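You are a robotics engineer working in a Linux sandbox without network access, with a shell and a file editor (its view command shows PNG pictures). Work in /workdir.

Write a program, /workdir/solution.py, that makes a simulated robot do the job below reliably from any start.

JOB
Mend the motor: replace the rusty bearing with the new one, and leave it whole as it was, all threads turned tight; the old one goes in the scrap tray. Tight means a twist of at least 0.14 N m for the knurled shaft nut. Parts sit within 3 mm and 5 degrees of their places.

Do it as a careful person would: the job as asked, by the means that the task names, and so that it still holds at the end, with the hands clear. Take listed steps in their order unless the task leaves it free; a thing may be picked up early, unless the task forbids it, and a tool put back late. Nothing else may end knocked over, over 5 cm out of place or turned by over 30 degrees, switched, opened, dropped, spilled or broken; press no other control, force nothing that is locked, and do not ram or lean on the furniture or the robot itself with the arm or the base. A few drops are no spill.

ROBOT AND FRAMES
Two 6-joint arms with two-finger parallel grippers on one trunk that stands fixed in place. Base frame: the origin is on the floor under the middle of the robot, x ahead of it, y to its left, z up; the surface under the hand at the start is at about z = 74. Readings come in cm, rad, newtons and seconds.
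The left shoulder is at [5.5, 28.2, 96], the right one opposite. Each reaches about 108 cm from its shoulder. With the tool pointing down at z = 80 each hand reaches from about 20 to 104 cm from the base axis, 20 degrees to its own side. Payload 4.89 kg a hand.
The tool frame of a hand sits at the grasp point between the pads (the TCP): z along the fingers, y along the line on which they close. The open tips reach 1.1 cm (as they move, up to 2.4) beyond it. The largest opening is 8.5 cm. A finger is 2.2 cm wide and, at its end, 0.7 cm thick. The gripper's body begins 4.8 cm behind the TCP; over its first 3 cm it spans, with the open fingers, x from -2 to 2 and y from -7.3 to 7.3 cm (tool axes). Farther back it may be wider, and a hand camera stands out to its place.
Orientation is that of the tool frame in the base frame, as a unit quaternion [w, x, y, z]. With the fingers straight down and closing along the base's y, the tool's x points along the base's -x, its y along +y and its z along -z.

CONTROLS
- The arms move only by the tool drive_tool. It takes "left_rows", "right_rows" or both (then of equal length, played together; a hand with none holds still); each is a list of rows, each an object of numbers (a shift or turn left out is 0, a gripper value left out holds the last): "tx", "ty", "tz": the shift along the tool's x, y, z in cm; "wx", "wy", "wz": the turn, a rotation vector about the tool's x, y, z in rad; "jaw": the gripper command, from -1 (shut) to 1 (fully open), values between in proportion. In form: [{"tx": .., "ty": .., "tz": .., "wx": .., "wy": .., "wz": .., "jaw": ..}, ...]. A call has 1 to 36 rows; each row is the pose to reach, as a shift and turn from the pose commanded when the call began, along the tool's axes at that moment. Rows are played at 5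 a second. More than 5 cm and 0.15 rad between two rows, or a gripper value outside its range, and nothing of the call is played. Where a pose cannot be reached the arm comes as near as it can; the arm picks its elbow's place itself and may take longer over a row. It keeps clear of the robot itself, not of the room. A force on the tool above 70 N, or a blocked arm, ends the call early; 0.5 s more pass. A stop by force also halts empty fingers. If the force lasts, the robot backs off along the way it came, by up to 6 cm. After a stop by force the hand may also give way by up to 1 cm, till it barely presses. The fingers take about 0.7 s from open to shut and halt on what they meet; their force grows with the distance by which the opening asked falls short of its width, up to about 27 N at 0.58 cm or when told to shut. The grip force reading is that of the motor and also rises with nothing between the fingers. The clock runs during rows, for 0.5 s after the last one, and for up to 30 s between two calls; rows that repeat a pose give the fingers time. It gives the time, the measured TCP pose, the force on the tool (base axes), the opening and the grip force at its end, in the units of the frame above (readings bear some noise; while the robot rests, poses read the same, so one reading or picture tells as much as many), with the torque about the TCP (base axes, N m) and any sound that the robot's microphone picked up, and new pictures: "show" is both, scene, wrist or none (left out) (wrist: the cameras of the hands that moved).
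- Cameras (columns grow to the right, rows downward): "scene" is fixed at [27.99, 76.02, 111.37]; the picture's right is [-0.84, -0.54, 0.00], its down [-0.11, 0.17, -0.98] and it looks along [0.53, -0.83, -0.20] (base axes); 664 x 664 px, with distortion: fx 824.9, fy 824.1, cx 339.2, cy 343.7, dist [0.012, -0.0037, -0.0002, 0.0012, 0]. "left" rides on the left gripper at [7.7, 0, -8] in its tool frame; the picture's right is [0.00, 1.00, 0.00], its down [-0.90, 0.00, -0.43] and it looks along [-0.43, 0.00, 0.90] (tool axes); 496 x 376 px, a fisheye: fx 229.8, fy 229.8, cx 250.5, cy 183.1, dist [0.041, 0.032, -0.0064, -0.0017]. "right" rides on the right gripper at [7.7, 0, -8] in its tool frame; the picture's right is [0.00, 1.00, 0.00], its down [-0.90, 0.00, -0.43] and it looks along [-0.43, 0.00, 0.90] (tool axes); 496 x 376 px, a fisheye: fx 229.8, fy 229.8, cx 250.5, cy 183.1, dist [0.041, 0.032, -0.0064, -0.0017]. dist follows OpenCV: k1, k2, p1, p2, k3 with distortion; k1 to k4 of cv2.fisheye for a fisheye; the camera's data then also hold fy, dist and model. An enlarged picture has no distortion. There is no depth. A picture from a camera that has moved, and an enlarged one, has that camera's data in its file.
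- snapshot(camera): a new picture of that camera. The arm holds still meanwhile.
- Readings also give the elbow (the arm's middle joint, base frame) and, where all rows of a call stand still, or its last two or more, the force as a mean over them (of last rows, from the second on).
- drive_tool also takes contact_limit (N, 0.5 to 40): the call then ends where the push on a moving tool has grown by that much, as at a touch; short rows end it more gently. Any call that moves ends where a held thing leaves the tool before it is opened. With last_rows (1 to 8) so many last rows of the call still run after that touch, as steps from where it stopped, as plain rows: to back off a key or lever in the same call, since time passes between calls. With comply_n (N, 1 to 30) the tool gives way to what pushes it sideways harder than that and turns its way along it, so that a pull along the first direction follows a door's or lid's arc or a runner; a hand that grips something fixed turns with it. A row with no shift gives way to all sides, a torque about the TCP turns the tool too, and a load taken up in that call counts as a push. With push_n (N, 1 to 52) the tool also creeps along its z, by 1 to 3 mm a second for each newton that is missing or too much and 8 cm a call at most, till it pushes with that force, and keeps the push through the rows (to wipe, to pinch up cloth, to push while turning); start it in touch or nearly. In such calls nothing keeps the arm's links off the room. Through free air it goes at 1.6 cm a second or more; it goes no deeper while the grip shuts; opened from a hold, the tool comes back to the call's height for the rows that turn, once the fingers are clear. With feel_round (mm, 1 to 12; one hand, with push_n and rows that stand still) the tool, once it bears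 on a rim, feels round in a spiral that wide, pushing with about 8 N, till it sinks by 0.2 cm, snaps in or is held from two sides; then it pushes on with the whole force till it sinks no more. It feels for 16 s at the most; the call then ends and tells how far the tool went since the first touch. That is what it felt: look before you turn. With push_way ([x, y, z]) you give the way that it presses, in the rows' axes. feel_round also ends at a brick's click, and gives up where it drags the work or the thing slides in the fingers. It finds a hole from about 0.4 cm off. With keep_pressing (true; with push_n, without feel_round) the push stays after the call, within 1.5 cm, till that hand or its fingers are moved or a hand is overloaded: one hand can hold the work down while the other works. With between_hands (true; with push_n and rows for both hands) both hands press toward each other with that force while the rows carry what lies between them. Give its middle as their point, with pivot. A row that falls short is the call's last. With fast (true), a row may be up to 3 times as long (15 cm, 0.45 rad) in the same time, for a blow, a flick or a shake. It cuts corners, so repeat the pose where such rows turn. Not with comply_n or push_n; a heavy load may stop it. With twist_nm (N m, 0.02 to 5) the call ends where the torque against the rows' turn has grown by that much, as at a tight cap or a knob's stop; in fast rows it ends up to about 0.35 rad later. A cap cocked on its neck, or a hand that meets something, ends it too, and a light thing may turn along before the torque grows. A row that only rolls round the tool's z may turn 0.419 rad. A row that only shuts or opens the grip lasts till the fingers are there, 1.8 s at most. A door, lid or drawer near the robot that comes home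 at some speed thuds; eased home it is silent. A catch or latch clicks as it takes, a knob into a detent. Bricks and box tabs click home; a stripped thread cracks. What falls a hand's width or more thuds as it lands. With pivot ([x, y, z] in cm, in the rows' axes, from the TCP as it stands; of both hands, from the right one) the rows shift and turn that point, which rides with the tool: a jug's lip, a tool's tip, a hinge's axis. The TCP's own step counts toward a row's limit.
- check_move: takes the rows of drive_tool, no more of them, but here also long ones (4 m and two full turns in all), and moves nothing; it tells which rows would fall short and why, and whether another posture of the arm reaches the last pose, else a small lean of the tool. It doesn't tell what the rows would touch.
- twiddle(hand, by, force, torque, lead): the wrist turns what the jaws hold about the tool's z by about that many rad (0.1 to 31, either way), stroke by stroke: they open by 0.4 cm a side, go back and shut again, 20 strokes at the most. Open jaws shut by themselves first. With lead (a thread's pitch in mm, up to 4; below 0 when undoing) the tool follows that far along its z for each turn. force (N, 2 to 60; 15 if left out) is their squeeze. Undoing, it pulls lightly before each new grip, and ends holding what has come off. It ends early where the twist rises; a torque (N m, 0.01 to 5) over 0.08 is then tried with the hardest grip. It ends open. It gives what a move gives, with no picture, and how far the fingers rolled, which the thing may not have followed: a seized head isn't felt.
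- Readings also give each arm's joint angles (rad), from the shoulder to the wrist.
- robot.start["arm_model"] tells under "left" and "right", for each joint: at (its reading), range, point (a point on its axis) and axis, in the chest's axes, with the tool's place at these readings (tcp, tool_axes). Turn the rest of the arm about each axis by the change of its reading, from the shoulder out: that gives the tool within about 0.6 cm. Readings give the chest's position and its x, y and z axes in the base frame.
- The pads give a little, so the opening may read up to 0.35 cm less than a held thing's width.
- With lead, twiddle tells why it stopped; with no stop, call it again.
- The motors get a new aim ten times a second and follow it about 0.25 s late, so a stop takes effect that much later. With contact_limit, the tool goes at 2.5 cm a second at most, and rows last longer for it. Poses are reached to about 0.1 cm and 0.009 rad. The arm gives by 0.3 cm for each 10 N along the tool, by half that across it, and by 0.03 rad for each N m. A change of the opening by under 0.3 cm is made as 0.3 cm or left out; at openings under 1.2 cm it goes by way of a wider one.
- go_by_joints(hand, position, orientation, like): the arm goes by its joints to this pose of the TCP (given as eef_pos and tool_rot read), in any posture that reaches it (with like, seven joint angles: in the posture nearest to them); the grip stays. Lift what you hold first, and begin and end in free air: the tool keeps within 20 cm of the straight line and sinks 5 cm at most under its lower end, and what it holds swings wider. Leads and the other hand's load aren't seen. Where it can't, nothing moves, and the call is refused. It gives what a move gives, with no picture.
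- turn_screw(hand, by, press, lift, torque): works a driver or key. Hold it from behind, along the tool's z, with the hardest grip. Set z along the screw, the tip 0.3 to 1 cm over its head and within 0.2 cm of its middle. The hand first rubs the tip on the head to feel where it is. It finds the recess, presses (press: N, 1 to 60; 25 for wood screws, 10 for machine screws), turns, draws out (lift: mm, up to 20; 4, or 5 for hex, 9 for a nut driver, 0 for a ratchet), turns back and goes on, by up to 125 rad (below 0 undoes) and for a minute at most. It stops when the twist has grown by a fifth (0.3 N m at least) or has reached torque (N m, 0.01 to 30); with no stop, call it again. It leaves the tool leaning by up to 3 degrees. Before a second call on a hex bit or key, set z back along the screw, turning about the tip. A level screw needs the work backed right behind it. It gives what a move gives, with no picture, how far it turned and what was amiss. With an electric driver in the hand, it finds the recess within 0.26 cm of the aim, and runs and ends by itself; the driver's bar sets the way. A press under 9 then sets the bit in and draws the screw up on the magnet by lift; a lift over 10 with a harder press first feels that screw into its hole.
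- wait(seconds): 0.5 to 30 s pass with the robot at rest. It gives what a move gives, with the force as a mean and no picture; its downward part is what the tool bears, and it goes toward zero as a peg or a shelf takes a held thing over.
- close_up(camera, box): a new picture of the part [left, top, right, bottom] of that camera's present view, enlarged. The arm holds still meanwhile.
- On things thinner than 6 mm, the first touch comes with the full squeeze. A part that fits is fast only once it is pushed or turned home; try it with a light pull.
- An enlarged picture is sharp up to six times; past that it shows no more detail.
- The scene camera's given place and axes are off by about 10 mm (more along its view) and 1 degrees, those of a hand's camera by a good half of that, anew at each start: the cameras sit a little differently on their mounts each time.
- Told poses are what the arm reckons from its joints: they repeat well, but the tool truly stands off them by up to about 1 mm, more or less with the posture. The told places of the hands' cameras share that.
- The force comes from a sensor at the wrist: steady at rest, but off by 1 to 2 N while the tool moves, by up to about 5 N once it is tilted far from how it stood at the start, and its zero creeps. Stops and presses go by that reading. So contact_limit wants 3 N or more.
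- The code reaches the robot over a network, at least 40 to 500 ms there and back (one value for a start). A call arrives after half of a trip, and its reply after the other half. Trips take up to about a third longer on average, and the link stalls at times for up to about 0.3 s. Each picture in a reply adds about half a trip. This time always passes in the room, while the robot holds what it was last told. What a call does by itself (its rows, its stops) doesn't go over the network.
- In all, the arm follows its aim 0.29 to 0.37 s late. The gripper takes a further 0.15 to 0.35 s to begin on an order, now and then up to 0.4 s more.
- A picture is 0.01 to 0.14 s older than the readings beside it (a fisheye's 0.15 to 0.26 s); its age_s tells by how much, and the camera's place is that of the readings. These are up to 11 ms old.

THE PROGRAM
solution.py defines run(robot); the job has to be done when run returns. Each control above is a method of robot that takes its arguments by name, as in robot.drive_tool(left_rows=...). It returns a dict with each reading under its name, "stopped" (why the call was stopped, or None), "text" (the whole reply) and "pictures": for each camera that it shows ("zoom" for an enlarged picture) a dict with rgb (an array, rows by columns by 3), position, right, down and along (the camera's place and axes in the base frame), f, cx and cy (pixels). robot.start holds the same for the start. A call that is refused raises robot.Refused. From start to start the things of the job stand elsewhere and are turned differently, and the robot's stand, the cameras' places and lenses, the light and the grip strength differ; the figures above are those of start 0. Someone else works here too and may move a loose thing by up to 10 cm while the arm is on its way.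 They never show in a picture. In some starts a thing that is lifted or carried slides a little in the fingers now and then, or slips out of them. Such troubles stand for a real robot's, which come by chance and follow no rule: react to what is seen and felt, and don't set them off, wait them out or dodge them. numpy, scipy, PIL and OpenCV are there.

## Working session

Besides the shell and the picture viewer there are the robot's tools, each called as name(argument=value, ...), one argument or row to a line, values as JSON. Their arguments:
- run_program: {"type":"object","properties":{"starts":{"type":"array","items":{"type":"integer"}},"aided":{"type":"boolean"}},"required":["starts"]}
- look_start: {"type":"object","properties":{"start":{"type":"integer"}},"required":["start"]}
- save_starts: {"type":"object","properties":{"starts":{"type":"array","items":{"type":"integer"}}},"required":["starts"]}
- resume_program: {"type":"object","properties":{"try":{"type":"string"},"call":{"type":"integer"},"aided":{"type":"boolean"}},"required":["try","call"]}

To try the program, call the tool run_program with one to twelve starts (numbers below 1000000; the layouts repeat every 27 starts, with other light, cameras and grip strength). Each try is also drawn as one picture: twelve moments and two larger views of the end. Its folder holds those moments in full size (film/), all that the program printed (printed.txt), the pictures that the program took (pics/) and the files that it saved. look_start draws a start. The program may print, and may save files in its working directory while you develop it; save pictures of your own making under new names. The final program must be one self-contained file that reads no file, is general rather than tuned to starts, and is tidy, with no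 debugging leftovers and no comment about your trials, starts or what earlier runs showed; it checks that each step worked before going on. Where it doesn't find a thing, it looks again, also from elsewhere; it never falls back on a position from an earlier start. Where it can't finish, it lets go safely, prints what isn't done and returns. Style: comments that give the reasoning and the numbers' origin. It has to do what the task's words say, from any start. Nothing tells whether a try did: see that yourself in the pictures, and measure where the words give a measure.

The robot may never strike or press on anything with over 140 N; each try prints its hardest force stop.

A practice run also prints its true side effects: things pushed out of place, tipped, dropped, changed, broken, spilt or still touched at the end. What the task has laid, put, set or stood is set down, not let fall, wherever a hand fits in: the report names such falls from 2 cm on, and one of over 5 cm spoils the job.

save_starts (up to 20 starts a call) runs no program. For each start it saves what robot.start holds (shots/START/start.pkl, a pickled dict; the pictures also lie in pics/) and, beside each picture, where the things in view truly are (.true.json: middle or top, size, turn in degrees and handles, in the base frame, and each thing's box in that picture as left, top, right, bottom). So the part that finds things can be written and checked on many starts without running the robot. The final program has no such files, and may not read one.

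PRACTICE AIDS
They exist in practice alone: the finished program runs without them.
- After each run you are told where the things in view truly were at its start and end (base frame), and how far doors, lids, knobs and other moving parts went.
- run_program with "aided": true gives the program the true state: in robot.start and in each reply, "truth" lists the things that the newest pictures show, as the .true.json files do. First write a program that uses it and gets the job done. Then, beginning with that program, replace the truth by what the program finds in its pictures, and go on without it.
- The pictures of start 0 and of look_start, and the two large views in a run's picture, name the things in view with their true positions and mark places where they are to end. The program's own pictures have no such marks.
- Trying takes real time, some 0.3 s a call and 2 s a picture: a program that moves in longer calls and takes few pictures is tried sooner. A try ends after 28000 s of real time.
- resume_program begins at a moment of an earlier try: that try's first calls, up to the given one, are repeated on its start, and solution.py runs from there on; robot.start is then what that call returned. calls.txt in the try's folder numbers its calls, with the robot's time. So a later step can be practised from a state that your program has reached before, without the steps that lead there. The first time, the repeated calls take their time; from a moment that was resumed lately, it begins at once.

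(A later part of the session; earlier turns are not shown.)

```bash
cd /workdir; ls; ls src dev; wc -l src/*; cat build.sh; cat src/00_head* src/10_geometry* src/20_parts*
```

```text
build.sh
dev
pics
runs
shots
solution.py
src
start0
dev:
a.png
b.png
collect.py
common.py
fix.pkl
hook.py
lg.sh
lib0.py
lib1.py
m1.png
m2.png
mont.py
src_bak1
sub.py
summ.py
survey.py
survey.txt
survey2.py
t_cal.py
t_cal2.py
t_col.py
t_fit.py
t_geom.py
t_grasp.py
t_hand.py
t_lay.py
t_lying.py
t_nut.py
t_p.py
t_p2.py
t_p3.py
t_q.py
t_reach.py
t_scene.py
t_scene2.py
t_shape.py
t_sus.py
views.py
x_drop.py

src:
00_head.py
10_geometry.py
20_parts.py
30_vision.py
40_arm.py
50_scene.py
60_handling.py
70_job.py
    7 src/00_head.py
  128 src/10_geometry.py
  166 src/20_parts.py
  248 src/30_vision.py
  185 src/40_arm.py
  169 src/50_scene.py
  470 src/60_handling.py
  356 src/70_job.py
 1729 total
#!/bin/bash
# usage: build.sh [dev [extra.py]]
cd /workdir
cat src/[0-7]*.py > solution.py
if [ "$1" = dev ]; then
  if [ -n "$2" ]; then sed "/^#EXTRA/r $2" dev/hook.py >> solution.py; else cat dev/hook.py >> solution.py; fi
fi
python -c "import ast;ast.parse(open('solution.py').read())" && wc -l solution.py
"""Replace the rusty bearing of a motor with the new one.

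The cap, nut, propeller and bell come off the shaft and are set down on the bench, the rusty
bearing goes into the scrap tray, and everything goes back on over the new bearing.  Parts are
found by fitting their edges to pictures of the hand cameras, and seated by feel.  Each step
begins and ends with a look, so a part that has slipped or been moved is simply found again.
"""
from itertools import product

import cv2
import numpy as np
from scipy.optimize import least_squares
from scipy.spatial.transform import Rotation

# --------------------------------------------------------------------------------------
# Geometry (cm and rad throughout)
# --------------------------------------------------------------------------------------

X, Y, Z = np.eye(3)
DOWN = np.diag([-1.0, 1.0, -1.0])  # fingers straight down, closing along the base's y


def turn(vector):
    """Rotation matrix of a rotation vector."""
    return Rotation.from_rotvec(vector).as_matrix()


def unit(vectors):
    return vectors / np.maximum(np.linalg.norm(vectors, axis=-1, keepdims=True), 1e-9)


def wrap(angle, period=2 * np.pi):
    """The equivalent angle nearest to zero."""
    return (angle + period / 2) % period - period / 2


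def heading(vector):
    return float(np.arctan2(vector[1], vector[0]))


def level(angle):
    """Horizontal unit vector of a heading."""
    return np.array([np.cos(angle), np.sin(angle), 0.0])


def at_height(point, z):
    return np.array([point[0], point[1], z])


def apart(a, b):
    """Horizontal distance."""
    return float(np.hypot(a[0] - b[0], a[1] - b[1]))


def disc(radius, step):
    """Horizontal offsets on a grid that cover a disc."""
    ticks = np.arange(-(radius // step), radius // step + 1) * step
    points = np.stack(np.meshgrid(ticks, ticks, [0.0]), -1).reshape(-1, 3)
    return points[np.linalg.norm(points, axis=1) <= radius + 1e-6]


def attitude(yaw, tilt=0.0, roll=0.0):
    """A tool orientation.  At yaw 0 the camera is on the robot's side; a tilt above 0 raises it."""
    return turn(Z * yaw) @ DOWN @ turn(Y * tilt) @ turn(X * roll)


def angles_of(R):
    """The yaw, tilt and roll that give this tool orientation."""
    return Rotation.from_matrix(DOWN @ R).as_euler('ZYX') * [-1, 1, 1]


def finger_reach(opening):
    """How far the tips stand past the TCP.  They swing on links 5.75 long: 1.1 open, 2.4 shut."""
    return np.sqrt(5.75 ** 2 - (opening / 2 - 0.55) ** 2) - 3.3


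class Pose:
    """A frame: origin p, and the axes as the columns of R."""

    def __init__(self, p, R=np.eye(3)):
        self.p, self.R = np.array(p, float), np.array(R, float)

    def __call__(self, local):
        return local @ self.R.T + self.p

    def __mul__(self, other):
        return Pose(self(other.p), self.R @ other.R)

    def local(self, points):
        return (points - self.p) @ self.R

    def inverse(self):
        return Pose(self.local(np.zeros(3)), self.R.T)

    def shifted(self, by):
        return Pose(self.p + by, self.R)

    @property
    def axis(self):
        return self.R[:, 2]

    @property
    def lean(self):
        """Angle between the frame's z and straight up."""
        return float(np.arccos(np.clip(self.R[2, 2], -1, 1)))


class Solid:
    """A box (three half sizes) or a cylinder along its z (radius and half height)."""

    def __init__(self, pose, *half):
        self.pose, self.half = pose, np.array(half, float)

    def distance(self, points):
        """Signed distance, below zero inside."""
        q = np.abs(self.pose.local(points))
        if len(self.half) == 2:
            q = np.stack([np.hypot(q[..., 0], q[..., 1]), q[..., 2]], -1)
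        q = q - self.half
        return np.linalg.norm(np.maximum(q, 0), axis=-1) + np.minimum(q.max(-1), 0)


def gap(points, solids):
    """Distance of each point from the nearest solid."""
    nearest = np.full(points.shape[:-1], np.inf)
    for solid in solids:
        nearest = np.minimum(nearest, solid.distance(points))
    return nearest


def hidden(points, eye, solids):
    """Which points the solids hide from the eye (only the nearest 14 cm are tested)."""
    steps = np.r_[0.15:4:0.3, 4:14:0.5]
    along = points[:, None] + unit(eye - points)[:, None] * steps[:, None]
    return gap(along, solids).min(1) < 0.03


# --------------------------------------------------------------------------------------
# The parts.  Their shapes were measured in calibrated close-ups.
# --------------------------------------------------------------------------------------

TEAL, BLUE, RED, ORANGE, BROWN, GREY = range(6)


class Part:
    """A turned part.  Its frame lies in the middle of its underside, z along the bore.

    profile: (radius, height) corners of its convex outline, from the bottom to the top.
    rings:   (radius, height, side) circles on the top (side 1) or on the bottom (-1).
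    tints:   (radius, height, side, colour) circles of plain colour; side 0 is the rim, and side 2
             lies inside and counts from everywhere.  The first one's colour is the one to look for.
    seat:    height of its underside over the bench when it is on the motor.
    hold:    height of the TCP over its underside when it is gripped from above.
    period:  turn about the bore after which it looks the same (0 if it looks round).
    strokes: straight edges (from, to, side) that show this turn; side 0 always shows.
    """

    def __init__(self, name, profile, rings, tints, seat, hold, period=0.0, strokes=(), reversible=False):
        self.name, self.rings, self.tints, self.colour = name, rings, tints, tints[0][3]
        self.seat, self.hold, self.period, self.strokes = seat, hold, period, strokes
        self.reversible = reversible  # the same upside down
        self.profile = np.array(profile, float)
        self.radius, self.height = self.profile.max(0)
        self.span = max([self.radius] + [np.hypot(*end[:2]) for _, end, _ in strokes])
        along = unit(np.diff(self.profile, axis=0))
        self.normals = np.c_[along[:, 1], -along[:, 0]]

    def middle(self, pose):
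        return pose(Z * self.height / 2)

    def placed(self, middle, R):
        return Pose(middle - R[:, 2] * self.height / 2, R)

    def sag(self, R):
        """How far the lowest point lies under the middle in this attitude."""
        r, z = np.vstack([self.profile, (0, 0)]).T
        body = np.max(r * np.hypot(R[2, 0], R[2, 1]) - (z - self.height / 2) * R[2, 2])
        return float(max(body, self.span * abs(R[2, 0])))

    def righted(self, pose):
        """Of two poses that look alike, the one that is nearer to upright."""
        if self.reversible and pose.axis[2] < 0:
            return self.placed(self.middle(pose), pose.R * [1, -1, -1])
        return pose

    def either_way(self, R):
        """The attitude, and the same upside down if that looks different."""
        return [R] if self.reversible else [R, R * [1, -1, -1]]

    def solids(self, pose):
        middle = Pose(self.middle(pose), pose.R)
        blades = [Solid(middle, self.span, 1.2, 0.45)] if self.span > self.radius else []
        return [Solid(middle, self.radius, self.height / 2)] + blades

    def hull(self):
        """Points all round the part, in its own frame, for tests of room."""
        rims = [level(a) * r + Z * z for r, z in self.profile for a in np.arange(8) * np.pi / 4]
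        return np.unique(rims + [end for _, end, side in self.strokes if side == 0], axis=0)

    def outline(self, pose, eye, count):
        """Points and directions of the edges that face the eye, 'count' to the full round."""
        seen = pose.local(eye)
        out, height, bearing = np.hypot(seen[0], seen[1]), seen[2], heading(seen)
        # A cone of the profile faces the eye where reach * cos(angle - bearing) > limit.
        reach = self.normals[:, 0] * out
        limit = (self.normals * self.profile[:-1]).sum(1) - self.normals[:, 1] * height
        spacing = 2 * np.pi * np.sqrt(self.radius * self.span) / count
        points, directions = [], []

        def circle(radius, z, visible):
            n = int(count * np.sqrt(radius / self.span))
            angles = (np.arange(n) + 0.5) * 2 * np.pi / n
            angles = angles[visible(np.cos(angles))] + bearing
            c, s = np.cos(angles), np.sin(angles)
            points.append(np.c_[radius * c, radius * s, np.full(len(c), z)])
            directions.append(np.c_[-s, c, 0 * c])

        def line(a, b, step):
            n = max(1, int(round(np.linalg.norm(b - a) / step)))
            points.append(a + (b - a) * (np.arange(n)[:, None] + 0.5) / n)
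            directions.append(np.tile(unit(b - a), (n, 1)))

        for i in range(1, len(self.profile) - 1):
            # A sharp corner shows wherever one of its faces does, a blunt one only as a rim.
            join = np.logical_or if self.normals[i - 1] @ self.normals[i] < 0.5 else np.logical_xor
            circle(*self.profile[i], lambda c: join(reach[i - 1] * c > limit[i - 1], reach[i] * c > limit[i]))
        for i in np.flatnonzero(np.abs(reach) > np.abs(limit)):
            for side in (-1, 1):
                way = level(bearing + side * np.arccos(limit[i] / reach[i]))
                line(*[way * r + Z * z for r, z in self.profile[i:i + 2]], spacing)
        for radius, z, side in self.rings:
            if (height - z) * side > 0.25 * out:
                circle(radius, z, np.isfinite)
        for a, b, side in self.strokes:
            if side == 0 or (height - a[2]) * side > 0.25 * out:
                line(a, b, 3 * spacing if side else spacing)
        return pose(np.concatenate(points)), np.concatenate(directions) @ pose.R.T

    def patches(self, pose, eye):
        """Points of plain colour that face the eye, and their colours."""
        radius, z, side, colour = np.repeat(np.array(self.tints, float), 12, axis=0).T
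        angles = np.arange(len(z)) * np.pi / 6
        outward = np.c_[np.cos(angles), np.sin(angles), 0 * z]
        points = outward * radius[:, None] + Z * z[:, None]
        normals = np.where(side[:, None] == 0, outward, Z * side[:, None])
        sight = unit(pose.local(eye) - points)
        square = (normals * sight).sum(1)
        # Bright metal is grey only where it mirrors the ceiling rather than the bench.
        skyward = (2 * square[:, None] * normals - sight) @ pose.R[2] > 0.2
        facing = (side == 2) | ((square > 0.25) & (skyward | (colour != GREY)))
        blades = [(x * way, 0, self.height / 2) for x in np.arange(3, self.span - 0.5, 0.5) for way in (-1, 1)]
        points = np.vstack([points[facing]] + blades)
        return pose(points), np.r_[colour[facing], [self.colour] * len(blades)].astype(int)


def tube(radius, height):
    return [(0, 0), (radius, 0), (radius, height), (0, height)]


def both_faces(height, *circles):
    """The same rings or tints on the top and on the bottom."""
    return [(r, z, side, *rest) for r, *rest in circles for z, side in ((0, -1), (height, 1))]


def window_edges():
    """The eight dark windows in the bell's top."""
    corners = np.array([[1.5, -0.3, 3.6], [2.4, -0.3, 3.6], [2.4, 0.3, 3.6], [1.5, 0.3, 3.6]])
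    windows = [corners @ turn(Z * k * np.pi / 4).T for k in range(8)]
    return [(window[i - 1], window[i], 1) for window in windows for i in range(4)]


# Stations along a twisted blade: radius, half width and half rise.
BLADE = [(1.4, 0.73, 0.37), (3, 1.13, 0.46), (5, 1.3, 0.4), (6.5, 1.16, 0.3), (8, 1.02, 0.2), (9.5, 0.58, 0.08), (10, 0.2, 0.03)]


def blade_edges():
    rims = [[np.array([blade * r, blade * side * w, 0.6 + side * h]) for r, w, h in BLADE]
            for blade in (-1, 1) for side in (-1, 1)]
    tips = [np.linspace(rims[k][-1], rims[k + 1][-1], 4) for k in (0, 2)]
    return [(a, b, 0) for rim in rims + tips for a, b in zip(rim, rim[1:])]


# On a small part the fingertips reach 2.41 past the TCP, so a hold of 2.55 keeps them just
# clear of the bench.  The nut's hold keeps them over the blades, the bell's keeps the palm
# over the shaft.
CAP = Part('spinner cap', [(0, 0), (1.1, 0), (1.1, 0.9), (0.95, 1.6), (0.3, 2.3), (0, 2.3)], [],
           [(0.85, 0.4, 2, RED), (0.7, 1.3, 2, RED), (0.2, 1.9, 2, RED)], seat=10.5, hold=2.75)
NUT = Part('shaft nut', [(0, 0.4), (1.5, 0.4), (1.5, 1.4), (0, 1.4)], [(0.44, 1.4, 1), (0.44, 0, -1), (0.7, 0, -1)],
           [(0.8, 1.4, 1, GREY), (1.05, 1.4, 1, GREY), (1.2, 0.4, -1, GREY), (1.5, 0.7, 0, GREY), (1.5, 1.1, 0, GREY)],
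           seat=9.0, hold=2.8)
PROPELLER = Part('propeller', tube(1.3, 1.2), both_faces(1.2, (0.44,)), both_faces(1.2, (0.9, GREY)),
                 seat=7.8, hold=2.6, period=np.pi, strokes=blade_edges(), reversible=True)
BELL = Part('motor bell', tube(2.75, 3.6), [(0.44, 3.6, 1), (2.45, 0, -1)],
            [(1.0, 3.6, 1, BLUE), (2.57, 3.6, 1, BLUE), (2.75, 1.8, 0, BLUE), (2.6, 0, -1, BLUE)],
            seat=4.2, hold=3.2, period=np.pi / 4, strokes=window_edges())
RACES = both_faces(1.0, (0.44,), (0.66,), (1.15,))
OLD = Part('rusty bearing', tube(1.4, 1.0), RACES,
           both_faces(1.0, (0.55, BROWN), (1.27, BROWN)) + [(1.4, 0.5, 0, BROWN)], seat=6.2, hold=2.55, reversible=True)
NEW = Part('new bearing', tube(1.4, 1.0), RACES,
           both_faces(1.0, (0.8, BLUE), (1.0, BLUE), (1.27, GREY)) + [(1.4, 0.3, 0, GREY), (1.4, 0.7, 0, GREY)],
           seat=6.2, hold=2.55, reversible=True)
```

```bash
cd /workdir; cat src/30_vision*
```

```text
# --------------------------------------------------------------------------------------
# Seeing: pictures, colours, and fitting a part's edges to them
# --------------------------------------------------------------------------------------

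FAINT = 0.03  # slope of log brightness per pixel that counts as half an edge; grain gives 0.006
GOOD_FIT, SURE_FIT = 0.52, 0.66  # a true pose scores 0.6 to 0.9, a wrong part or attitude mostly under 0.45


def sample(image, uv, border=cv2.BORDER_CONSTANT):
    """Bilinear look-up at an (n x m x 2) array of pixel positions."""
    uv = np.asarray(uv, np.float32)
    return cv2.remap(image, uv[..., 0], uv[..., 1], cv2.INTER_LINEAR, borderMode=border)


def bench_tone(rgb):
    """Log colour of the teal bench: the white balance and exposure of this camera."""
    tone = np.log(rgb.reshape(-1, 3) + 4.0)
    red, green, blue = tone.T
    teal = (red - green < -0.25) & (np.abs(blue - green) < 0.25) & (green > np.log(60))
    return np.median(tone[teal], axis=0) if teal.mean() > 0.03 else None


def colour_masks(rgb, bench):
    """One mask for each colour.  Measured against the bench, as (log R/G, log B/G): grey is
    (0.43, -0.03), the blues (-0.1, 0.5), the reds (1.3, -0.1), the motor's plate (1.06, -0.37)
    and rust (0.85, -0.33) but darker.  These ratios hardly change in shadow."""
    tone = np.log(rgb + np.float32(4)) - bench.astype(np.float32)
    a, b, light = tone[..., 0] - tone[..., 1], tone[..., 2] - tone[..., 1], tone.mean(-1)
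    return np.stack([
        np.hypot(a, b) < 0.16,
        (b > 0.22) & (a < 0.38),
        (a > 0.8) & (b > -0.23),
        (a > 0.93) & (b <= -0.23),
        (a > 0.58) & (a < 0.98) & (b < -0.14) & (b > -0.5) & (light < -0.3),
        (np.abs(a - 0.43) < 0.13) & (np.abs(b + 0.03) < 0.14)])


class View:
    """A picture with its camera, a pinhole unless fisheye coefficients are given."""

    def __init__(self, rgb, pose, f, centre, fisheye, bench, tool, opening):
        self.rgb, self.pose, self.fisheye = rgb, pose, fisheye
        self.f, self.centre = np.array(f, float), np.array(centre, float)
        self.bench, self.tool, self.opening = bench, tool, opening  # the bench's tone; the hand
        self.source, self._tensor = None, None

    def project(self, points):
        c = self.pose.local(points)
        if self.fisheye is None:
            return c[..., :2] / np.maximum(c[..., 2:], 0.1) * self.f + self.centre
        r = np.maximum(np.hypot(c[..., 0], c[..., 1]), 1e-9)
        angle = np.minimum(np.arctan2(r, c[..., 2]), 1.3)
        bent = angle * np.polyval(np.r_[self.fisheye[::-1], 1], angle ** 2)
        return c[..., :2] * (bent / r)[..., None] * self.f + self.centre

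    def shows(self, points):
        """Which points fall inside the picture; a fisheye's corners are dark beyond 58 degrees."""
        if self.source is not None:
            return self.source.shows(points)
        uv = self.project(points)
        inside = np.all((uv > 3) & (uv < np.array(self.rgb.shape[1::-1]) - 4), -1)
        return inside & (unit(points - self.pose.p) @ self.pose.axis > np.cos(np.radians(58)))

    def scale(self, point):
        """Pixels per cm at a point."""
        return self.f[0] / np.linalg.norm(point - self.pose.p)

    def aimed(self, target, half, scale):
        """A pinhole cut-out that looks straight at the target and takes in a ball of radius 'half'."""
        half /= np.sqrt(max(1 - (half / np.linalg.norm(target - self.pose.p)) ** 2, 0.4))
        scale = min(scale, 1.3 * self.scale(target))
        along = unit(target - self.pose.p)
        right = unit(np.cross(self.pose.R[:, 1], along))
        pose = Pose(self.pose.p, np.c_[right, np.cross(along, right), along])
        f, n = scale * np.linalg.norm(target - self.pose.p), int(half * scale) + 4
        u, v = np.meshgrid(*[np.arange(-n, n + 1) / f] * 2)
        shrink = self.scale(target) / scale
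        rgb = cv2.GaussianBlur(self.rgb, (0, 0), 0.4 * shrink) if shrink > 1.3 else self.rgb
        rgb = sample(rgb, self.project(pose(np.dstack([u, v, np.ones_like(u)]))), cv2.BORDER_REPLICATE)
        cut = View(rgb, pose, (f, f), (n, n), None, self.bench, self.tool, self.opening)
        cut.source = self
        return cut

    def edginess(self, uv, across):
        """0 to 1: how clearly an edge runs through each row of pixels, square to its 'across'."""
        if self._tensor is None:
            # Log brightness makes edges in the hand's shadow count like those in the light.
            tone = cv2.GaussianBlur(np.log(self.rgb.astype(np.float32) + 15), (0, 0), 0.9)
            gu, gv = cv2.Sobel(tone, -1, 1, 0, scale=1 / 8), cv2.Sobel(tone, -1, 0, 1, scale=1 / 8)
            self._tensor = np.dstack([(gu * gu).sum(2), (gu * gv).sum(2), (gv * gv).sum(2)])
        uu, mixed, vv = np.moveaxis(sample(self._tensor, uv), -1, 0)
        a, b = across[:, :1].astype(np.float32), across[:, 1:].astype(np.float32)
        square = np.maximum(a * a * uu + 2 * a * b * mixed + b * b * vv, 0)
        slope = np.maximum(np.sqrt(square) - 1.5 * np.sqrt(np.maximum(uu + vv - square, 0)), 0)
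        return slope / (slope + FAINT)

    def past_hand(self, points):
        """Which distant points show beyond the fingertips or between the fingers."""
        eye = self.tool.local(self.pose.p)
        rays = self.tool.local(points) - eye
        near, far = (eye + rays * ((x - eye[0]) / np.minimum(rays[..., :1], -1e-3)) for x in (1.4, -1.4))
        between = (np.abs(far[..., 1]) < self.opening / 2 - 0.5) & (near[..., 2] > -1.5)
        return between | (near[..., 2] > finger_reach(self.opening) + 0.7)

    def visible(self, points, blockers):
        y, z = self.opening / 2 + 0.7, finger_reach(self.opening) - 3
        fingers = [Solid(self.tool * Pose([0, side * y, z]), 1.15, 0.8, 3.05) for side in (-1, 1)]
        return self.shows(points) & ~hidden(points, self.pose.p, fingers + blockers)

    def edges_of(self, part, pose, blockers, count=48):
        """The part's edge points that show here, their pixels and normals, and their share."""
        points, directions = part.outline(pose, self.pose.p, count)
        keep = self.visible(points, blockers)
        points, uv = points[keep], self.project(points[keep])
        along = unit(self.project(points + 0.01 * directions[keep]) - uv)
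        return points, uv, along[:, ::-1] * [1, -1], keep.mean()


def nearest_edges(view, uv, across, reach):
    """Distance in pixels to the best edge within reach along each normal, and its clearness."""
    n = int(np.ceil(reach)) + 1
    steps = np.arange(-n, n + 1.0)
    clear = view.edginess(uv[:, None] + across[:, None] * steps[:, None], across)
    before, here, after = clear[:, :-2], clear[:, 1:-1], clear[:, 2:]
    peak = (here >= before) & (here > after)
    best = np.argmax(peak * here * np.exp(-0.5 * (steps[1:-1] / reach) ** 2), axis=1)
    before, here, after, peak = (a[np.arange(len(uv)), best] for a in (before, here, after, peak))
    fraction = 0.5 * (after - before) / np.maximum(2 * here - before - after, 1e-6)
    return steps[1:-1][best] + np.clip(fraction, -0.5, 0.5), here * peak


def leeway(shift, lean, spin, R=np.eye(3)):
    """Expected deviations of a pose along and about the axes R, as the columns of a matrix."""
    sizes = np.r_[np.broadcast_to(shift, 3), np.broadcast_to(lean, 2), spin]
    return np.kron(np.eye(2), R) * sizes


def refine(part, pose, views, blockers, play):
    """Slide a pose, within its leeway, till the part's edges lie on those in the views."""
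    total = np.zeros(6)
    for reach in (0.25, 0.18, 0.12, 0.08, 0.06, 0.06):
        middle, rows, misses, weights = part.middle(pose), [], [], []
        for view in views:
            points, uv, across, _ = view.edges_of(part, pose, blockers)
            if len(points) < 8:
                continue
            pixels = reach * view.scale(middle)
            miss, clear = nearest_edges(view, uv, across, max(pixels, 1.5))
            pull = np.stack([((view.project(points + 0.01 * e) - uv) * across).sum(1) for e in (X, Y, Z)], 1) / 0.01
            noise = np.hypot(0.5, 0.25 * pixels)
            rows.append(np.c_[pull, np.cross(points - middle, pull)] @ play / noise)
            misses.append(miss / noise)
            weights.append(clear ** 2)
        if not rows:
            break
        rows, misses, weights = map(np.concatenate, (rows, misses, weights))
        step = np.zeros(6)
        for softness in (9, 3, 1.5):  # reweighted, so that stray edges count less and less
            w = weights / (1 + (misses - rows @ step) ** 2 / softness)
            step = np.linalg.solve(rows.T * w @ rows + np.eye(6), rows.T * w @ misses - total)
        total += step
        move = play @ step
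        pose = part.placed(middle + move[:3], turn(move[3:]) @ pose.R)
    return pose


def quality(part, pose, view, blockers):
    """0 to 1: how well edges and colours in the view bear out this pose."""
    points, uv, across, share = view.edges_of(part, pose, blockers, 64)
    if share < 0.3:
        return 0.0
    slack = 0.5 + 0.025 * np.sqrt(part.span / part.radius) * view.scale(pose.p)  # blades are less exact
    miss, clear = nearest_edges(view, uv, across, 2 * slack)
    score = np.mean(np.minimum(1.1 * clear, 0.9) * np.exp(-0.5 * (miss / slack) ** 4)) * min(1.0, 0.5 + share)
    points, colours = part.patches(pose, view.pose.p)
    keep = view.visible(points, blockers) if len(points) else []
    if np.sum(keep) < 4:
        return 0.85 * score
    masks = colour_masks(sample(view.rgb, view.project(points[keep])[None])[0], view.bench)
    return score * min(1.0, 0.25 + masks[colours[keep], np.arange(keep.sum())].mean())


def best_shifts(part, view, guesses, shifts, blockers):
    """Try each guess at each shift on a coarse cut-out; the guesses at their best, best first."""
    middle = part.middle(guesses[0]) + shifts.mean(0)
    half = part.span + part.height / 2 + np.linalg.norm(shifts - shifts.mean(0), axis=1).max()
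    cut = view.aimed(middle, 1.15 * half, 14 / np.sqrt(part.radius))
    size = len(cut.rgb)
    pixels = np.dstack(np.meshgrid(np.arange(size), np.arange(size)))
    ways = [np.tile(level(k * np.pi / 8)[:2], (size, 1)) for k in range(8)]
    edges = np.stack([cv2.dilate(cut.edginess(pixels, way), np.ones((2, 2))) for way in ways]) ** 2
    colours = colour_masks(cut.rgb, cut.bench)
    moves = (shifts @ cut.pose.R).astype(np.float32)

    def mean_at(maps, layers, points):
        c = cut.pose.local(points).astype(np.float32)
        zoom = np.float32(cut.f[0]) / (c[:, 2:] + moves[:, 2])
        u, v = (np.clip((c[:, i:i + 1] + moves[:, i]) * zoom + size / 2, 0, size - 1).astype(np.int32) for i in (0, 1))
        return maps[layers[:, None], v, u].mean(0)

    found = []
    for guess in guesses:
        points, _, across, share = cut.edges_of(part, guess, blockers, 24)
        if share < 0.25:
            continue
        score = mean_at(edges, np.round(np.arctan2(across[:, 1], across[:, 0]) * 8 / np.pi).astype(int) % 8, points)
        points, wanted = part.patches(guess, cut.pose.p)
        score *= 0.5 + mean_at(colours, wanted, points) if len(points) > 3 else 1.1
        found.append((score.max(), guess.shifted(shifts[score.argmax()])))
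    return [pose for _, pose in sorted(found, key=lambda entry: -entry[0])]


def fit(part, view, guesses, shifts, blockers, play, tries=5):
    """The pose near one of the guesses that fits the view best, and its quality."""
    best = (None, 0.0)
    for pose in best_shifts(part, view, guesses, shifts, blockers)[:tries]:
        cut = view.aimed(part.middle(pose), part.span + part.height / 2 + 0.8, 40 / np.sqrt(part.span))
        pose = refine(part, pose, [cut], blockers, play)
        best = max(best, (pose, quality(part, pose, cut, blockers)), key=lambda entry: entry[1])
    return best


def fit_uncalibrated(part, view, pose, radius):
    """As fit, for a camera that may truly be nearer or farther by four times its usual error."""
    ray = unit(view.pose.p - part.middle(pose))
    guesses = [pose.shifted(ray * depth) for depth in np.arange(-4, 5) * 0.6]
    return fit(part, view, guesses, disc(radius, 0.13), [], leeway(1.0, 0.02, 0.02))


def spins(part):
    """Turns about the bore, close enough together that one of them nearly fits."""
    count = int(np.ceil(part.period * part.span / 0.6)) or 1
    return [turn(Z * wrap(k * part.period / count, part.period or 1)) for k in range(count)]


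def attitudes(part):
    """The ways in which a fallen part may lie."""
    if part is PROPELLER:
        leans = [turn(Y * a) for a in (0, 0.2, -0.2, 0.45, -0.45, 0.75, -0.75)] + [turn(X * np.pi / 2)]
        return [spin @ lean for lean in leans for spin in spins(part)]
    ways = spins(part) + ([] if part.reversible else [turn(X * np.pi)])
    for lean in (0.45, 0.9, 1.25, np.pi / 2) + (() if part.reversible else (1.85, 2.25, 2.7)):
        count = int(10 + 14 * np.sin(lean) ** 4)
        ways += [turn(Z * 2 * np.pi * k / count) @ turn(Y * lean) @ spin
                 for k in range(count) for spin in spins(part)[::2]]
    return ways
```

```bash
cd /workdir; cat src/40_arm* src/50_scene*
```

```text
# --------------------------------------------------------------------------------------
# An arm with its hand and camera
# --------------------------------------------------------------------------------------

OPEN = 8.5


class Mishap(Exception):
    """A step went wrong; look again and have another go."""


class Stuck(Exception):
    """The job cannot go on."""


def hand_balls(opening):
    """Centres and radii of balls, in the tool frame, that stand for the hand."""
    y, tip = opening / 2, finger_reach(opening)
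    finger = [(x, y + out, tip - back, 0) for x in (-1.1, 0, 1.1) for out in (0, 0.75) for back in (0, 0.9, 1.8, 2.7)]
    finger += [(0, y + 1.2, tip - 2.9, 1.2), (0, y + 1.7, tip - 4.7, 1.5), (0, 4 + 0.16 * opening, -5.5, 2), (0, 2, -6.8, 2.1)]
    body = [(0, 0, -11, 4.2), (0, 0, -15.5, 4.5), (0, 0, -20, 4.8), (8.5, 0, -9.8, 3.1), (5, 0, -12, 2.2), (-4.2, 0, -12, 2.4)]
    balls = np.vstack([finger, np.multiply(finger, [1, -1, 1, 1]), body])
    return balls[:, :3], balls[:, 3]


def camera_pose(picture):
    return Pose(picture['position'], np.c_[picture['right'], picture['down'], picture['along']])


class Arm:
    def __init__(self, robot, side):
        self.robot, self.side = robot, side
        self.read(robot.start)
        self.lens = robot.start['pictures'][side]
        self.mount = self.pose.inverse() * camera_pose(self.lens)  # as told
        self.fix = Pose(np.zeros(3))  # from the told camera to the true one
        self.calibrated, self.bench_tone = False, None
        self.asked = OPEN
        self.load, self.held = None, None  # the part in the fingers and its pose in the tool frame

        # The lengths of the arm, from the model.  The wrist's middle lies 'stem' behind the
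        # TCP and 'aside' off the plane in which the arm folds; 'link' joins it to the forearm.
        model = robot.start['arm_model'][side]
        joints = np.array(model['point']) + robot.start['chest position']
        across, fold = np.array(model['axis'][1]), np.diff(joints[[1, 3, 4]], axis=0)
        self.base = joints[0]
        self.stem = (self.pose.p - joints[5]) @ self.pose.axis
        wrist = self.pose(-Z * self.stem)
        self.aside, self.link = (wrist - self.base) @ across, np.linalg.norm(wrist - joints[5])
        self.length = np.linalg.norm(np.cross(fold, across), axis=1).sum()

    def read(self, reply):
        w, x, y, z = reply[self.side + '_tool_rot']
        self.pose = Pose(reply[self.side + '_eef_pos'], Rotation.from_quat([x, y, z, w]).as_matrix())
        self.opening = reply[self.side + '_gripper_width']
        self.twist = reply[self.side + '_torque'][2]
        self.text = reply['text']

    @property
    def yaw(self):
        return angles_of(self.pose.R)[0]

    # What the arm can do, and the room it takes

    def wrist(self, pose):
        """The wrist's middle, the two ends of its cross piece, and the last joint's angle."""
        middle = pose(-Z * self.stem)
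        out = max(apart(middle, self.base), 2 * abs(self.aside))
        across = level(heading(middle - self.base) - np.arcsin(self.aside / out) + np.pi / 2)
        link = unit(np.cross(pose.axis, across))
        inner = middle - self.link * link
        return middle, inner, inner - self.aside * across, np.arctan2(link @ pose.R[:, 1], -link @ pose.R[:, 0])

    def reaches(self, pose):
        *_, forearm, roll = self.wrist(pose)
        return np.linalg.norm(forearm - self.base) < self.length - 0.5 and abs(roll) < 2.85

    def clearance(self, pose, opening, solids, shifts=np.zeros((1, 3)), extra=()):
        """For each shift of the pose, the least gap from the solids to hand, wrist and extra points."""
        centres, radii = hand_balls(opening)
        *wrist, _ = self.wrist(pose)
        wrist += [wrist[2] + unit(self.base - wrist[2]) * along for along in (10, 20)]
        centres = np.vstack([pose(np.vstack([centres, *extra])), wrist])
        radii = np.r_[radii, np.zeros(len(extra)), [6.0] * len(wrist)]
        return (gap(centres + np.asarray(shifts)[:, None], solids) - radii).min(1)

    def load_hull(self):
        """The load's points in the tool frame: as it is, and slid out to the very fingertips."""
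        if self.load is None:
            return ()
        points = self.held(self.load.hull())
        slide = finger_reach(self.opening) - self.load.middle(self.held)[2] + self.load.sag(self.held.R)
        return np.vstack([points, points + Z * max(slide, 0)])

    # Moving

    def drive(self, rows, **options):
        """One call; true if it ran to its end."""
        reply = self.robot.drive_tool(**{self.side + '_rows': rows}, **options)
        self.read(reply)
        if self.load is not None and ('left the tool' in str(reply['stopped']) or self.empty):
            raise Mishap(f'the {self.load.name} slipped out of the fingers')
        return not reply['stopped']

    @property
    def empty(self):
        """Nothing keeps the fingers from the opening that was asked."""
        return self.opening < self.asked + 0.15

    def follow(self, goals, step=2.5, **options):
        """Go through the poses on straight lines; true if nothing stopped the hand."""
        path = [self.pose]
        for goal in goals:
            last = path[-1]
            shift, swing = goal.p - last.p, Rotation.from_matrix(goal.R @ last.R.T).as_rotvec()
            n = int(np.ceil(max(np.linalg.norm(shift) / step, np.linalg.norm(swing) / 0.12) - 0.01))
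            path += [Pose(last.p + shift * k / n, turn(swing * k / n) @ last.R) for k in range(1, n + 1)]
        for first in range(1, len(path), 23):  # 23 rows turn less than half a turn
            steps = [self.pose.inverse() * pose for pose in path[first:first + 23]]
            rows = [dict(zip(('tx', 'ty', 'tz', 'wx', 'wy', 'wz'),
                             np.r_[s.p, Rotation.from_matrix(s.R).as_rotvec()].tolist())) for s in steps]
            if not self.drive(rows + rows[-1:], **options):  # the repeat lets the arm settle
                return False
            miss = self.pose.inverse() * path[first + len(rows) - 1]
            if np.linalg.norm(miss.p) > 1 or Rotation.from_matrix(miss.R).magnitude() > 0.05:
                return False  # out of reach
        return True

    def shift(self, by, **options):
        return self.follow([self.pose.shifted(by)], **options)

    def lower(self, drop):
        """Go down till the hand bears on something about 'drop' below; true if it does.

        A stop takes effect 0.3 s late, so the last 0.5 cm are taken at 0.5 cm a second.
        """
        bottom = self.pose.shifted(-Z * drop)
        if drop > 0.5 and not self.follow([bottom.shifted(Z * 0.5)], contact_limit=5):
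            return True
        return not self.follow([bottom.shifted(-Z * 0.8)], step=0.1, contact_limit=3)

    def roll(self, angle, step=0.41, sink=0.0, **options):
        """Sink along the tool's z, then roll about it; above 0 is clockwise, seen from above."""
        n = int(np.ceil(abs(angle) / step))
        rows = [{'tz': float(sink), 'wz': float(angle * k / n)} for k in range(0 if sink else 1, n + 1)]
        return self.drive(rows, **options)

    def grip(self, opening):
        opening = float(np.clip(opening, 0, OPEN))
        if abs(opening - self.asked) > 0.05:
            self.asked = opening
            self.drive([{'jaw': 2 * opening / OPEN - 1}])

    def release(self, spare=1.2):
        self.load = None
        self.grip(self.opening + spare)

    # Looking

    def camera(self, tool):
        return tool * self.mount * self.fix

    def view_of(self, picture, pose):
        f = picture['f'], picture.get('fy', picture['f'])
        fisheye = picture['dist'] if picture.get('model') == 'fisheye' else None
        return View(picture['rgb'], pose, f, (picture['cx'], picture['cy']), fisheye,
                    self.bench_tone, self.pose, self.opening)

    def snapshot(self):
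        picture = self.robot.snapshot(camera=self.side)['pictures'][self.side]
        if self.bench_tone is None:
            self.bench_tone = bench_tone(picture['rgb'])
        return self.view_of(picture, camera_pose(picture) * self.fix)

    def close_up(self, point, half):
        """An enlarged picture of +-half cm round a point; 42 pixels is the most that sharpens."""
        whole = self.view_of(self.lens, self.camera(self.pose))
        size = np.array(whole.rgb.shape[1::-1])
        pixels = int(np.clip(whole.f[0] * np.arctan(half * whole.scale(point) / whole.f[0]), 42, size.min() / 2 - 1))
        u, v = np.clip(whole.project(point), pixels, size - pixels).astype(int).tolist()
        box = [u - pixels, v - pixels, u + pixels, v + pixels]
        picture = self.robot.close_up(camera=self.side, box=box)['pictures']['zoom']
        return self.view_of(picture, camera_pose(picture) * self.fix)


# --------------------------------------------------------------------------------------
# What is known of the bench and of the things on it
# --------------------------------------------------------------------------------------

SHAFT_TOP = 11.4  # heights over the bench
THREAD_TOP = 9.8  # the nut's underside when it rests on the start of the thread
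TRAY_FLOOR = 0.4
CELL = 0.5  # of the maps
MAP_ORIGIN, MAP_SHAPE = np.array([25.0, -80.0]), (220, 360)  # all that the arms reach ahead


def biggest(mask):
    """The largest connected patch of a mask."""
    count, labels, stats, _ = cv2.connectedComponentsWithStats(mask.astype(np.uint8))
    return labels == 1 + np.argmax(stats[1:, cv2.CC_STAT_AREA]) if count > 1 else mask


def square_of(colour, teal, side, least):
    """Pose of a square with bench round it and at least this share of the colour in it, or None."""
    u, v = CELL * (np.indices((49, 49)) - 24)
    evidence, best, found = colour.astype(np.float32) - teal, 0.0, None
    for angle in np.arange(-9, 9) * np.pi / 36:
        off = np.maximum(np.abs(u * np.cos(angle) + v * np.sin(angle)), np.abs(v * np.cos(angle) - u * np.sin(angle)))
        inside, rim = off < side / 2, (off >= side / 2) & (off < side / 2 + 2)
        share = cv2.filter2D(evidence, -1, inside / inside.sum())
        border = -cv2.filter2D(evidence, -1, rim / rim.sum())
        score = np.where((share > least) & (border > 0.3), share + border, 0)
        if score.max() > best:
            best, index = score.max(), np.unravel_index(score.argmax(), MAP_SHAPE)
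            found = Pose(np.r_[MAP_ORIGIN + CELL * np.array(index), 0], turn(Z * angle))
    return found


def depth_of(mask):
    """Distance of each cell from the edge of the mask."""
    return cv2.distanceTransform(mask.astype(np.uint8), cv2.DIST_L2, 5) * CELL


def look_up(layer, points):
    index = np.round((np.asarray(points)[..., :2] - MAP_ORIGIN) / CELL).astype(int)
    index = np.clip(index, 0, np.array(MAP_SHAPE) - 1)
    return layer[index[..., 0], index[..., 1]]


class Scene:
    def __init__(self):
        self.top = 74.0  # the bench's height as the task gives it, until it has been felt
        self.cells = np.dstack([MAP_ORIGIN + CELL * np.moveaxis(np.indices(MAP_SHAPE), 0, -1), np.zeros(MAP_SHAPE)])
        self.teal, self.pale, self.free = np.zeros((3, *MAP_SHAPE), bool)  # ever, ever, when last seen
        self.inland = np.zeros(MAP_SHAPE)  # distance from the bench's edge
        self.motor = self.tray = self.leaflet = None  # poses at z = 0, under the thing's middle
        self.where = {}  # poses of the parts that are not in a hand

    def on_axis(self, height):
        return at_height(self.motor.p, self.top + height)

    def on_shaft(self, part, pose):
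        return apart(part.middle(pose), self.motor.p) < 0.5 and pose.lean < 0.25 and pose.p[2] > self.top + 3

    def floor_under(self, point):
        """Height of the bench, the plate or the tray's floor, whichever is on top there."""
        return max(slab.pose.p[2] + slab.half[2] for slab in self.ground() if slab.distance(at_height(point, self.top - 1)) < 0)

    def lies_flat(self, part, pose):
        level_ends = abs(pose.R[2, 0]) * part.span < 0.5
        return pose.lean < 0.14 and level_ends and abs(pose.p[2] - self.floor_under(pose.p)) < 0.35

    def bears(self, part, pose):
        """Whether a part can rest like this, give or take the error of one view."""
        hull = pose(part.hull())
        return hull[:, 2].min() > self.top - 0.9 and gap(hull, self.ground() + self.things(part)).min() < 1

    def in_tray(self, point):
        return np.abs(self.tray.local(point)[:2]).max() < 5.2 and point[2] < self.top + 2.5

    # Solids

    def ground(self, clutter=0.0):
        """What things lie on: the bench (raised by the clutter), the motor's 9 x 9 plate, the tray's floor."""
        slabs = [(Pose([80, 0, 0]), 200, clutter), (self.motor, 4.5, 0.8), (self.tray, 6.5, TRAY_FLOOR)]
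        return [Solid(pose.shifted(Z * (self.top - 20)), half, half, 20 + height)
                for pose, half, height in slabs if pose is not None]

    def things(self, without=None):
        """All else that is known to stand about."""
        solids = [solid for part, pose in self.where.items() if part is not without for solid in part.solids(pose)]
        if self.motor is not None:
            # Post, flange, stator and shaft, as (radius, from, to); and the plate's four bolts.
            for radius, low, high in ((1.3, 0.8, 3.3), (2.7, 3.3, 3.9), (2.3, 3.9, 5.9), (0.41, 5.9, SHAFT_TOP)):
                solids.append(Solid(Pose(self.on_axis((low + high) / 2)), radius, (high - low) / 2))
            solids += [Solid(Pose(self.motor(np.array([x, y, self.top + 1]))), 0.5, 0.25)
                       for x in (-3.4, 3.4) for y in (-3.4, 3.4)]
        if self.tray is not None:  # 13 x 13 x 2.8
            solids += [Solid(self.tray * Pose(level(a) * 6.35 + Z * (self.top + 1.4), turn(Z * a)), 0.3, 6.5, 1.4)
                       for a in np.arange(4) * np.pi / 2]
        if self.leaflet is not None:  # a tent 42 wide and 28 high whose front leans back 15 degrees or more
            front = self.leaflet * Pose(Z * self.top, turn(Y * np.radians(15)))
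            solids.append(Solid(front * Pose([6, 0, 15]), 6, 23, 15))
        return solids

    def hazards(self):
        """For travel: a loose thing up to 3 cm high may lie anywhere, and the shaft counts as stout."""
        stout = [] if self.motor is None else [Solid(Pose(self.on_axis(0)), 3, SHAFT_TOP)]
        return self.ground(2.4) + self.things() + stout

    # Reading wide pictures

    def plan(self, view, height):
        """The picture's colour masks, laid on a level plane, and which cells it shows."""
        points = self.cells + Z * (self.top + height)
        steep = unit(points - view.pose.p)[..., 2] < -0.5
        rgb = sample(view.rgb, view.project(points))
        lit = rgb.max(-1) > 0.65 * np.exp(view.bench[1])  # the hand has at most half of the bench's brightness
        seen = view.shows(points) & steep & (lit | view.past_hand(points))
        return colour_masks(rgb, view.bench) & seen, seen

    def learn(self, view):
        """Take in the bench's extent, its free places and the tray from a wide picture."""
        masks, seen = self.plan(view, 0)
        self.free = np.where(seen, cv2.medianBlur(masks[TEAL].astype(np.uint8), 3) > 0, self.free)
        self.teal |= self.free
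        self.pale |= masks[GREY]
        if self.teal.any():
            outline = cv2.convexHull(np.argwhere(biggest(self.teal))[:, ::-1].astype(np.int32))
            self.inland = depth_of(cv2.fillConvexPoly(np.zeros(MAP_SHAPE, np.uint8), outline, 1))
        masks, _ = self.plan(view, 1.4)
        self.tray = square_of(masks[RED], masks[TEAL], 13, 0.75) or self.tray

    def find_plate(self, view):
        """The motor's plate, half hidden by the motor; those printed on the leaflet have no bench round them."""
        masks, _ = self.plan(view, 0.8)
        return square_of(masks[ORANGE], masks[TEAL], 9, 0.25)

    def find_leaflet(self):
        """Its foot is a line 42 long behind the motor, with bench before it and paper after it."""
        best, self.leaflet = 12, None  # at least 12 cm of it must show
        back, along = np.meshgrid(np.arange(4, 20, CELL), np.arange(-45.0, 46), indexing='ij')
        for angle in np.arange(-0.5, 0.5, 0.02):
            points = Pose(self.motor.p, turn(Z * angle))(np.dstack([back, along, 0 * back]))
            before, after = (look_up(self.teal, points + level(angle) * way) * 1.0 for way in (-0.6, 0.6))
            score = before * (1 - after) * look_up(self.pale, points + level(angle) * 0.6) - 0.5 * after
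            score = cv2.blur(score, (41, 1), borderType=cv2.BORDER_CONSTANT) * 41
            index = np.unravel_index(score.argmax(), score.shape)
            if score[index] > best:
                best, self.leaflet = score[index], Pose(points[index], turn(Z * angle))

    def suspects(self, part, view):
        """Places in a wide picture where a patch has the part's colour and size, likeliest first."""
        height = 0.4 + 0.6 * part.radius
        masks = self.plan(view, height)[0]
        mask = np.float32(0.6) * masks[[tint[3] for tint in part.tints]].any(0) + np.float32(0.4) * masks[part.colour]
        u, v = CELL * (np.indices((45, 45)) - 22)
        strength = np.zeros(MAP_SHAPE, np.float32)
        for angle in np.arange(18) * np.pi / 18 if part is PROPELLER else [0]:
            along, aside = u * np.cos(angle) + v * np.sin(angle), v * np.cos(angle) - u * np.sin(angle)
            off = np.hypot(np.maximum(np.abs(along) - (part.span - part.radius), 0), aside) / part.radius
            core, rim = off < 0.85, (off > 1.4) & (off < 2.0)
            strength = np.maximum(strength, cv2.filter2D(mask, -1, core / core.sum() - rim / rim.sum()))
        peaks = (strength == cv2.dilate(strength, np.ones((7, 7)))) & (strength > 0.07) & (self.inland > 1)
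        points = self.cells[peaks][np.argsort(-strength[peaks])] + Z * (self.top + height)
        # Patches that a known thing accounts for come last: the part may still lie on top of it.
        explained = hidden(points, view.pose.p, self.things(part)) | (gap(points, self.things(part)) < 0.3)
        found = []
        for point in np.vstack([points[~explained][:8], points[explained][:2]]):
            if all(apart(point, other) > 2 for other in found):
                found.append(point)
        return found
```

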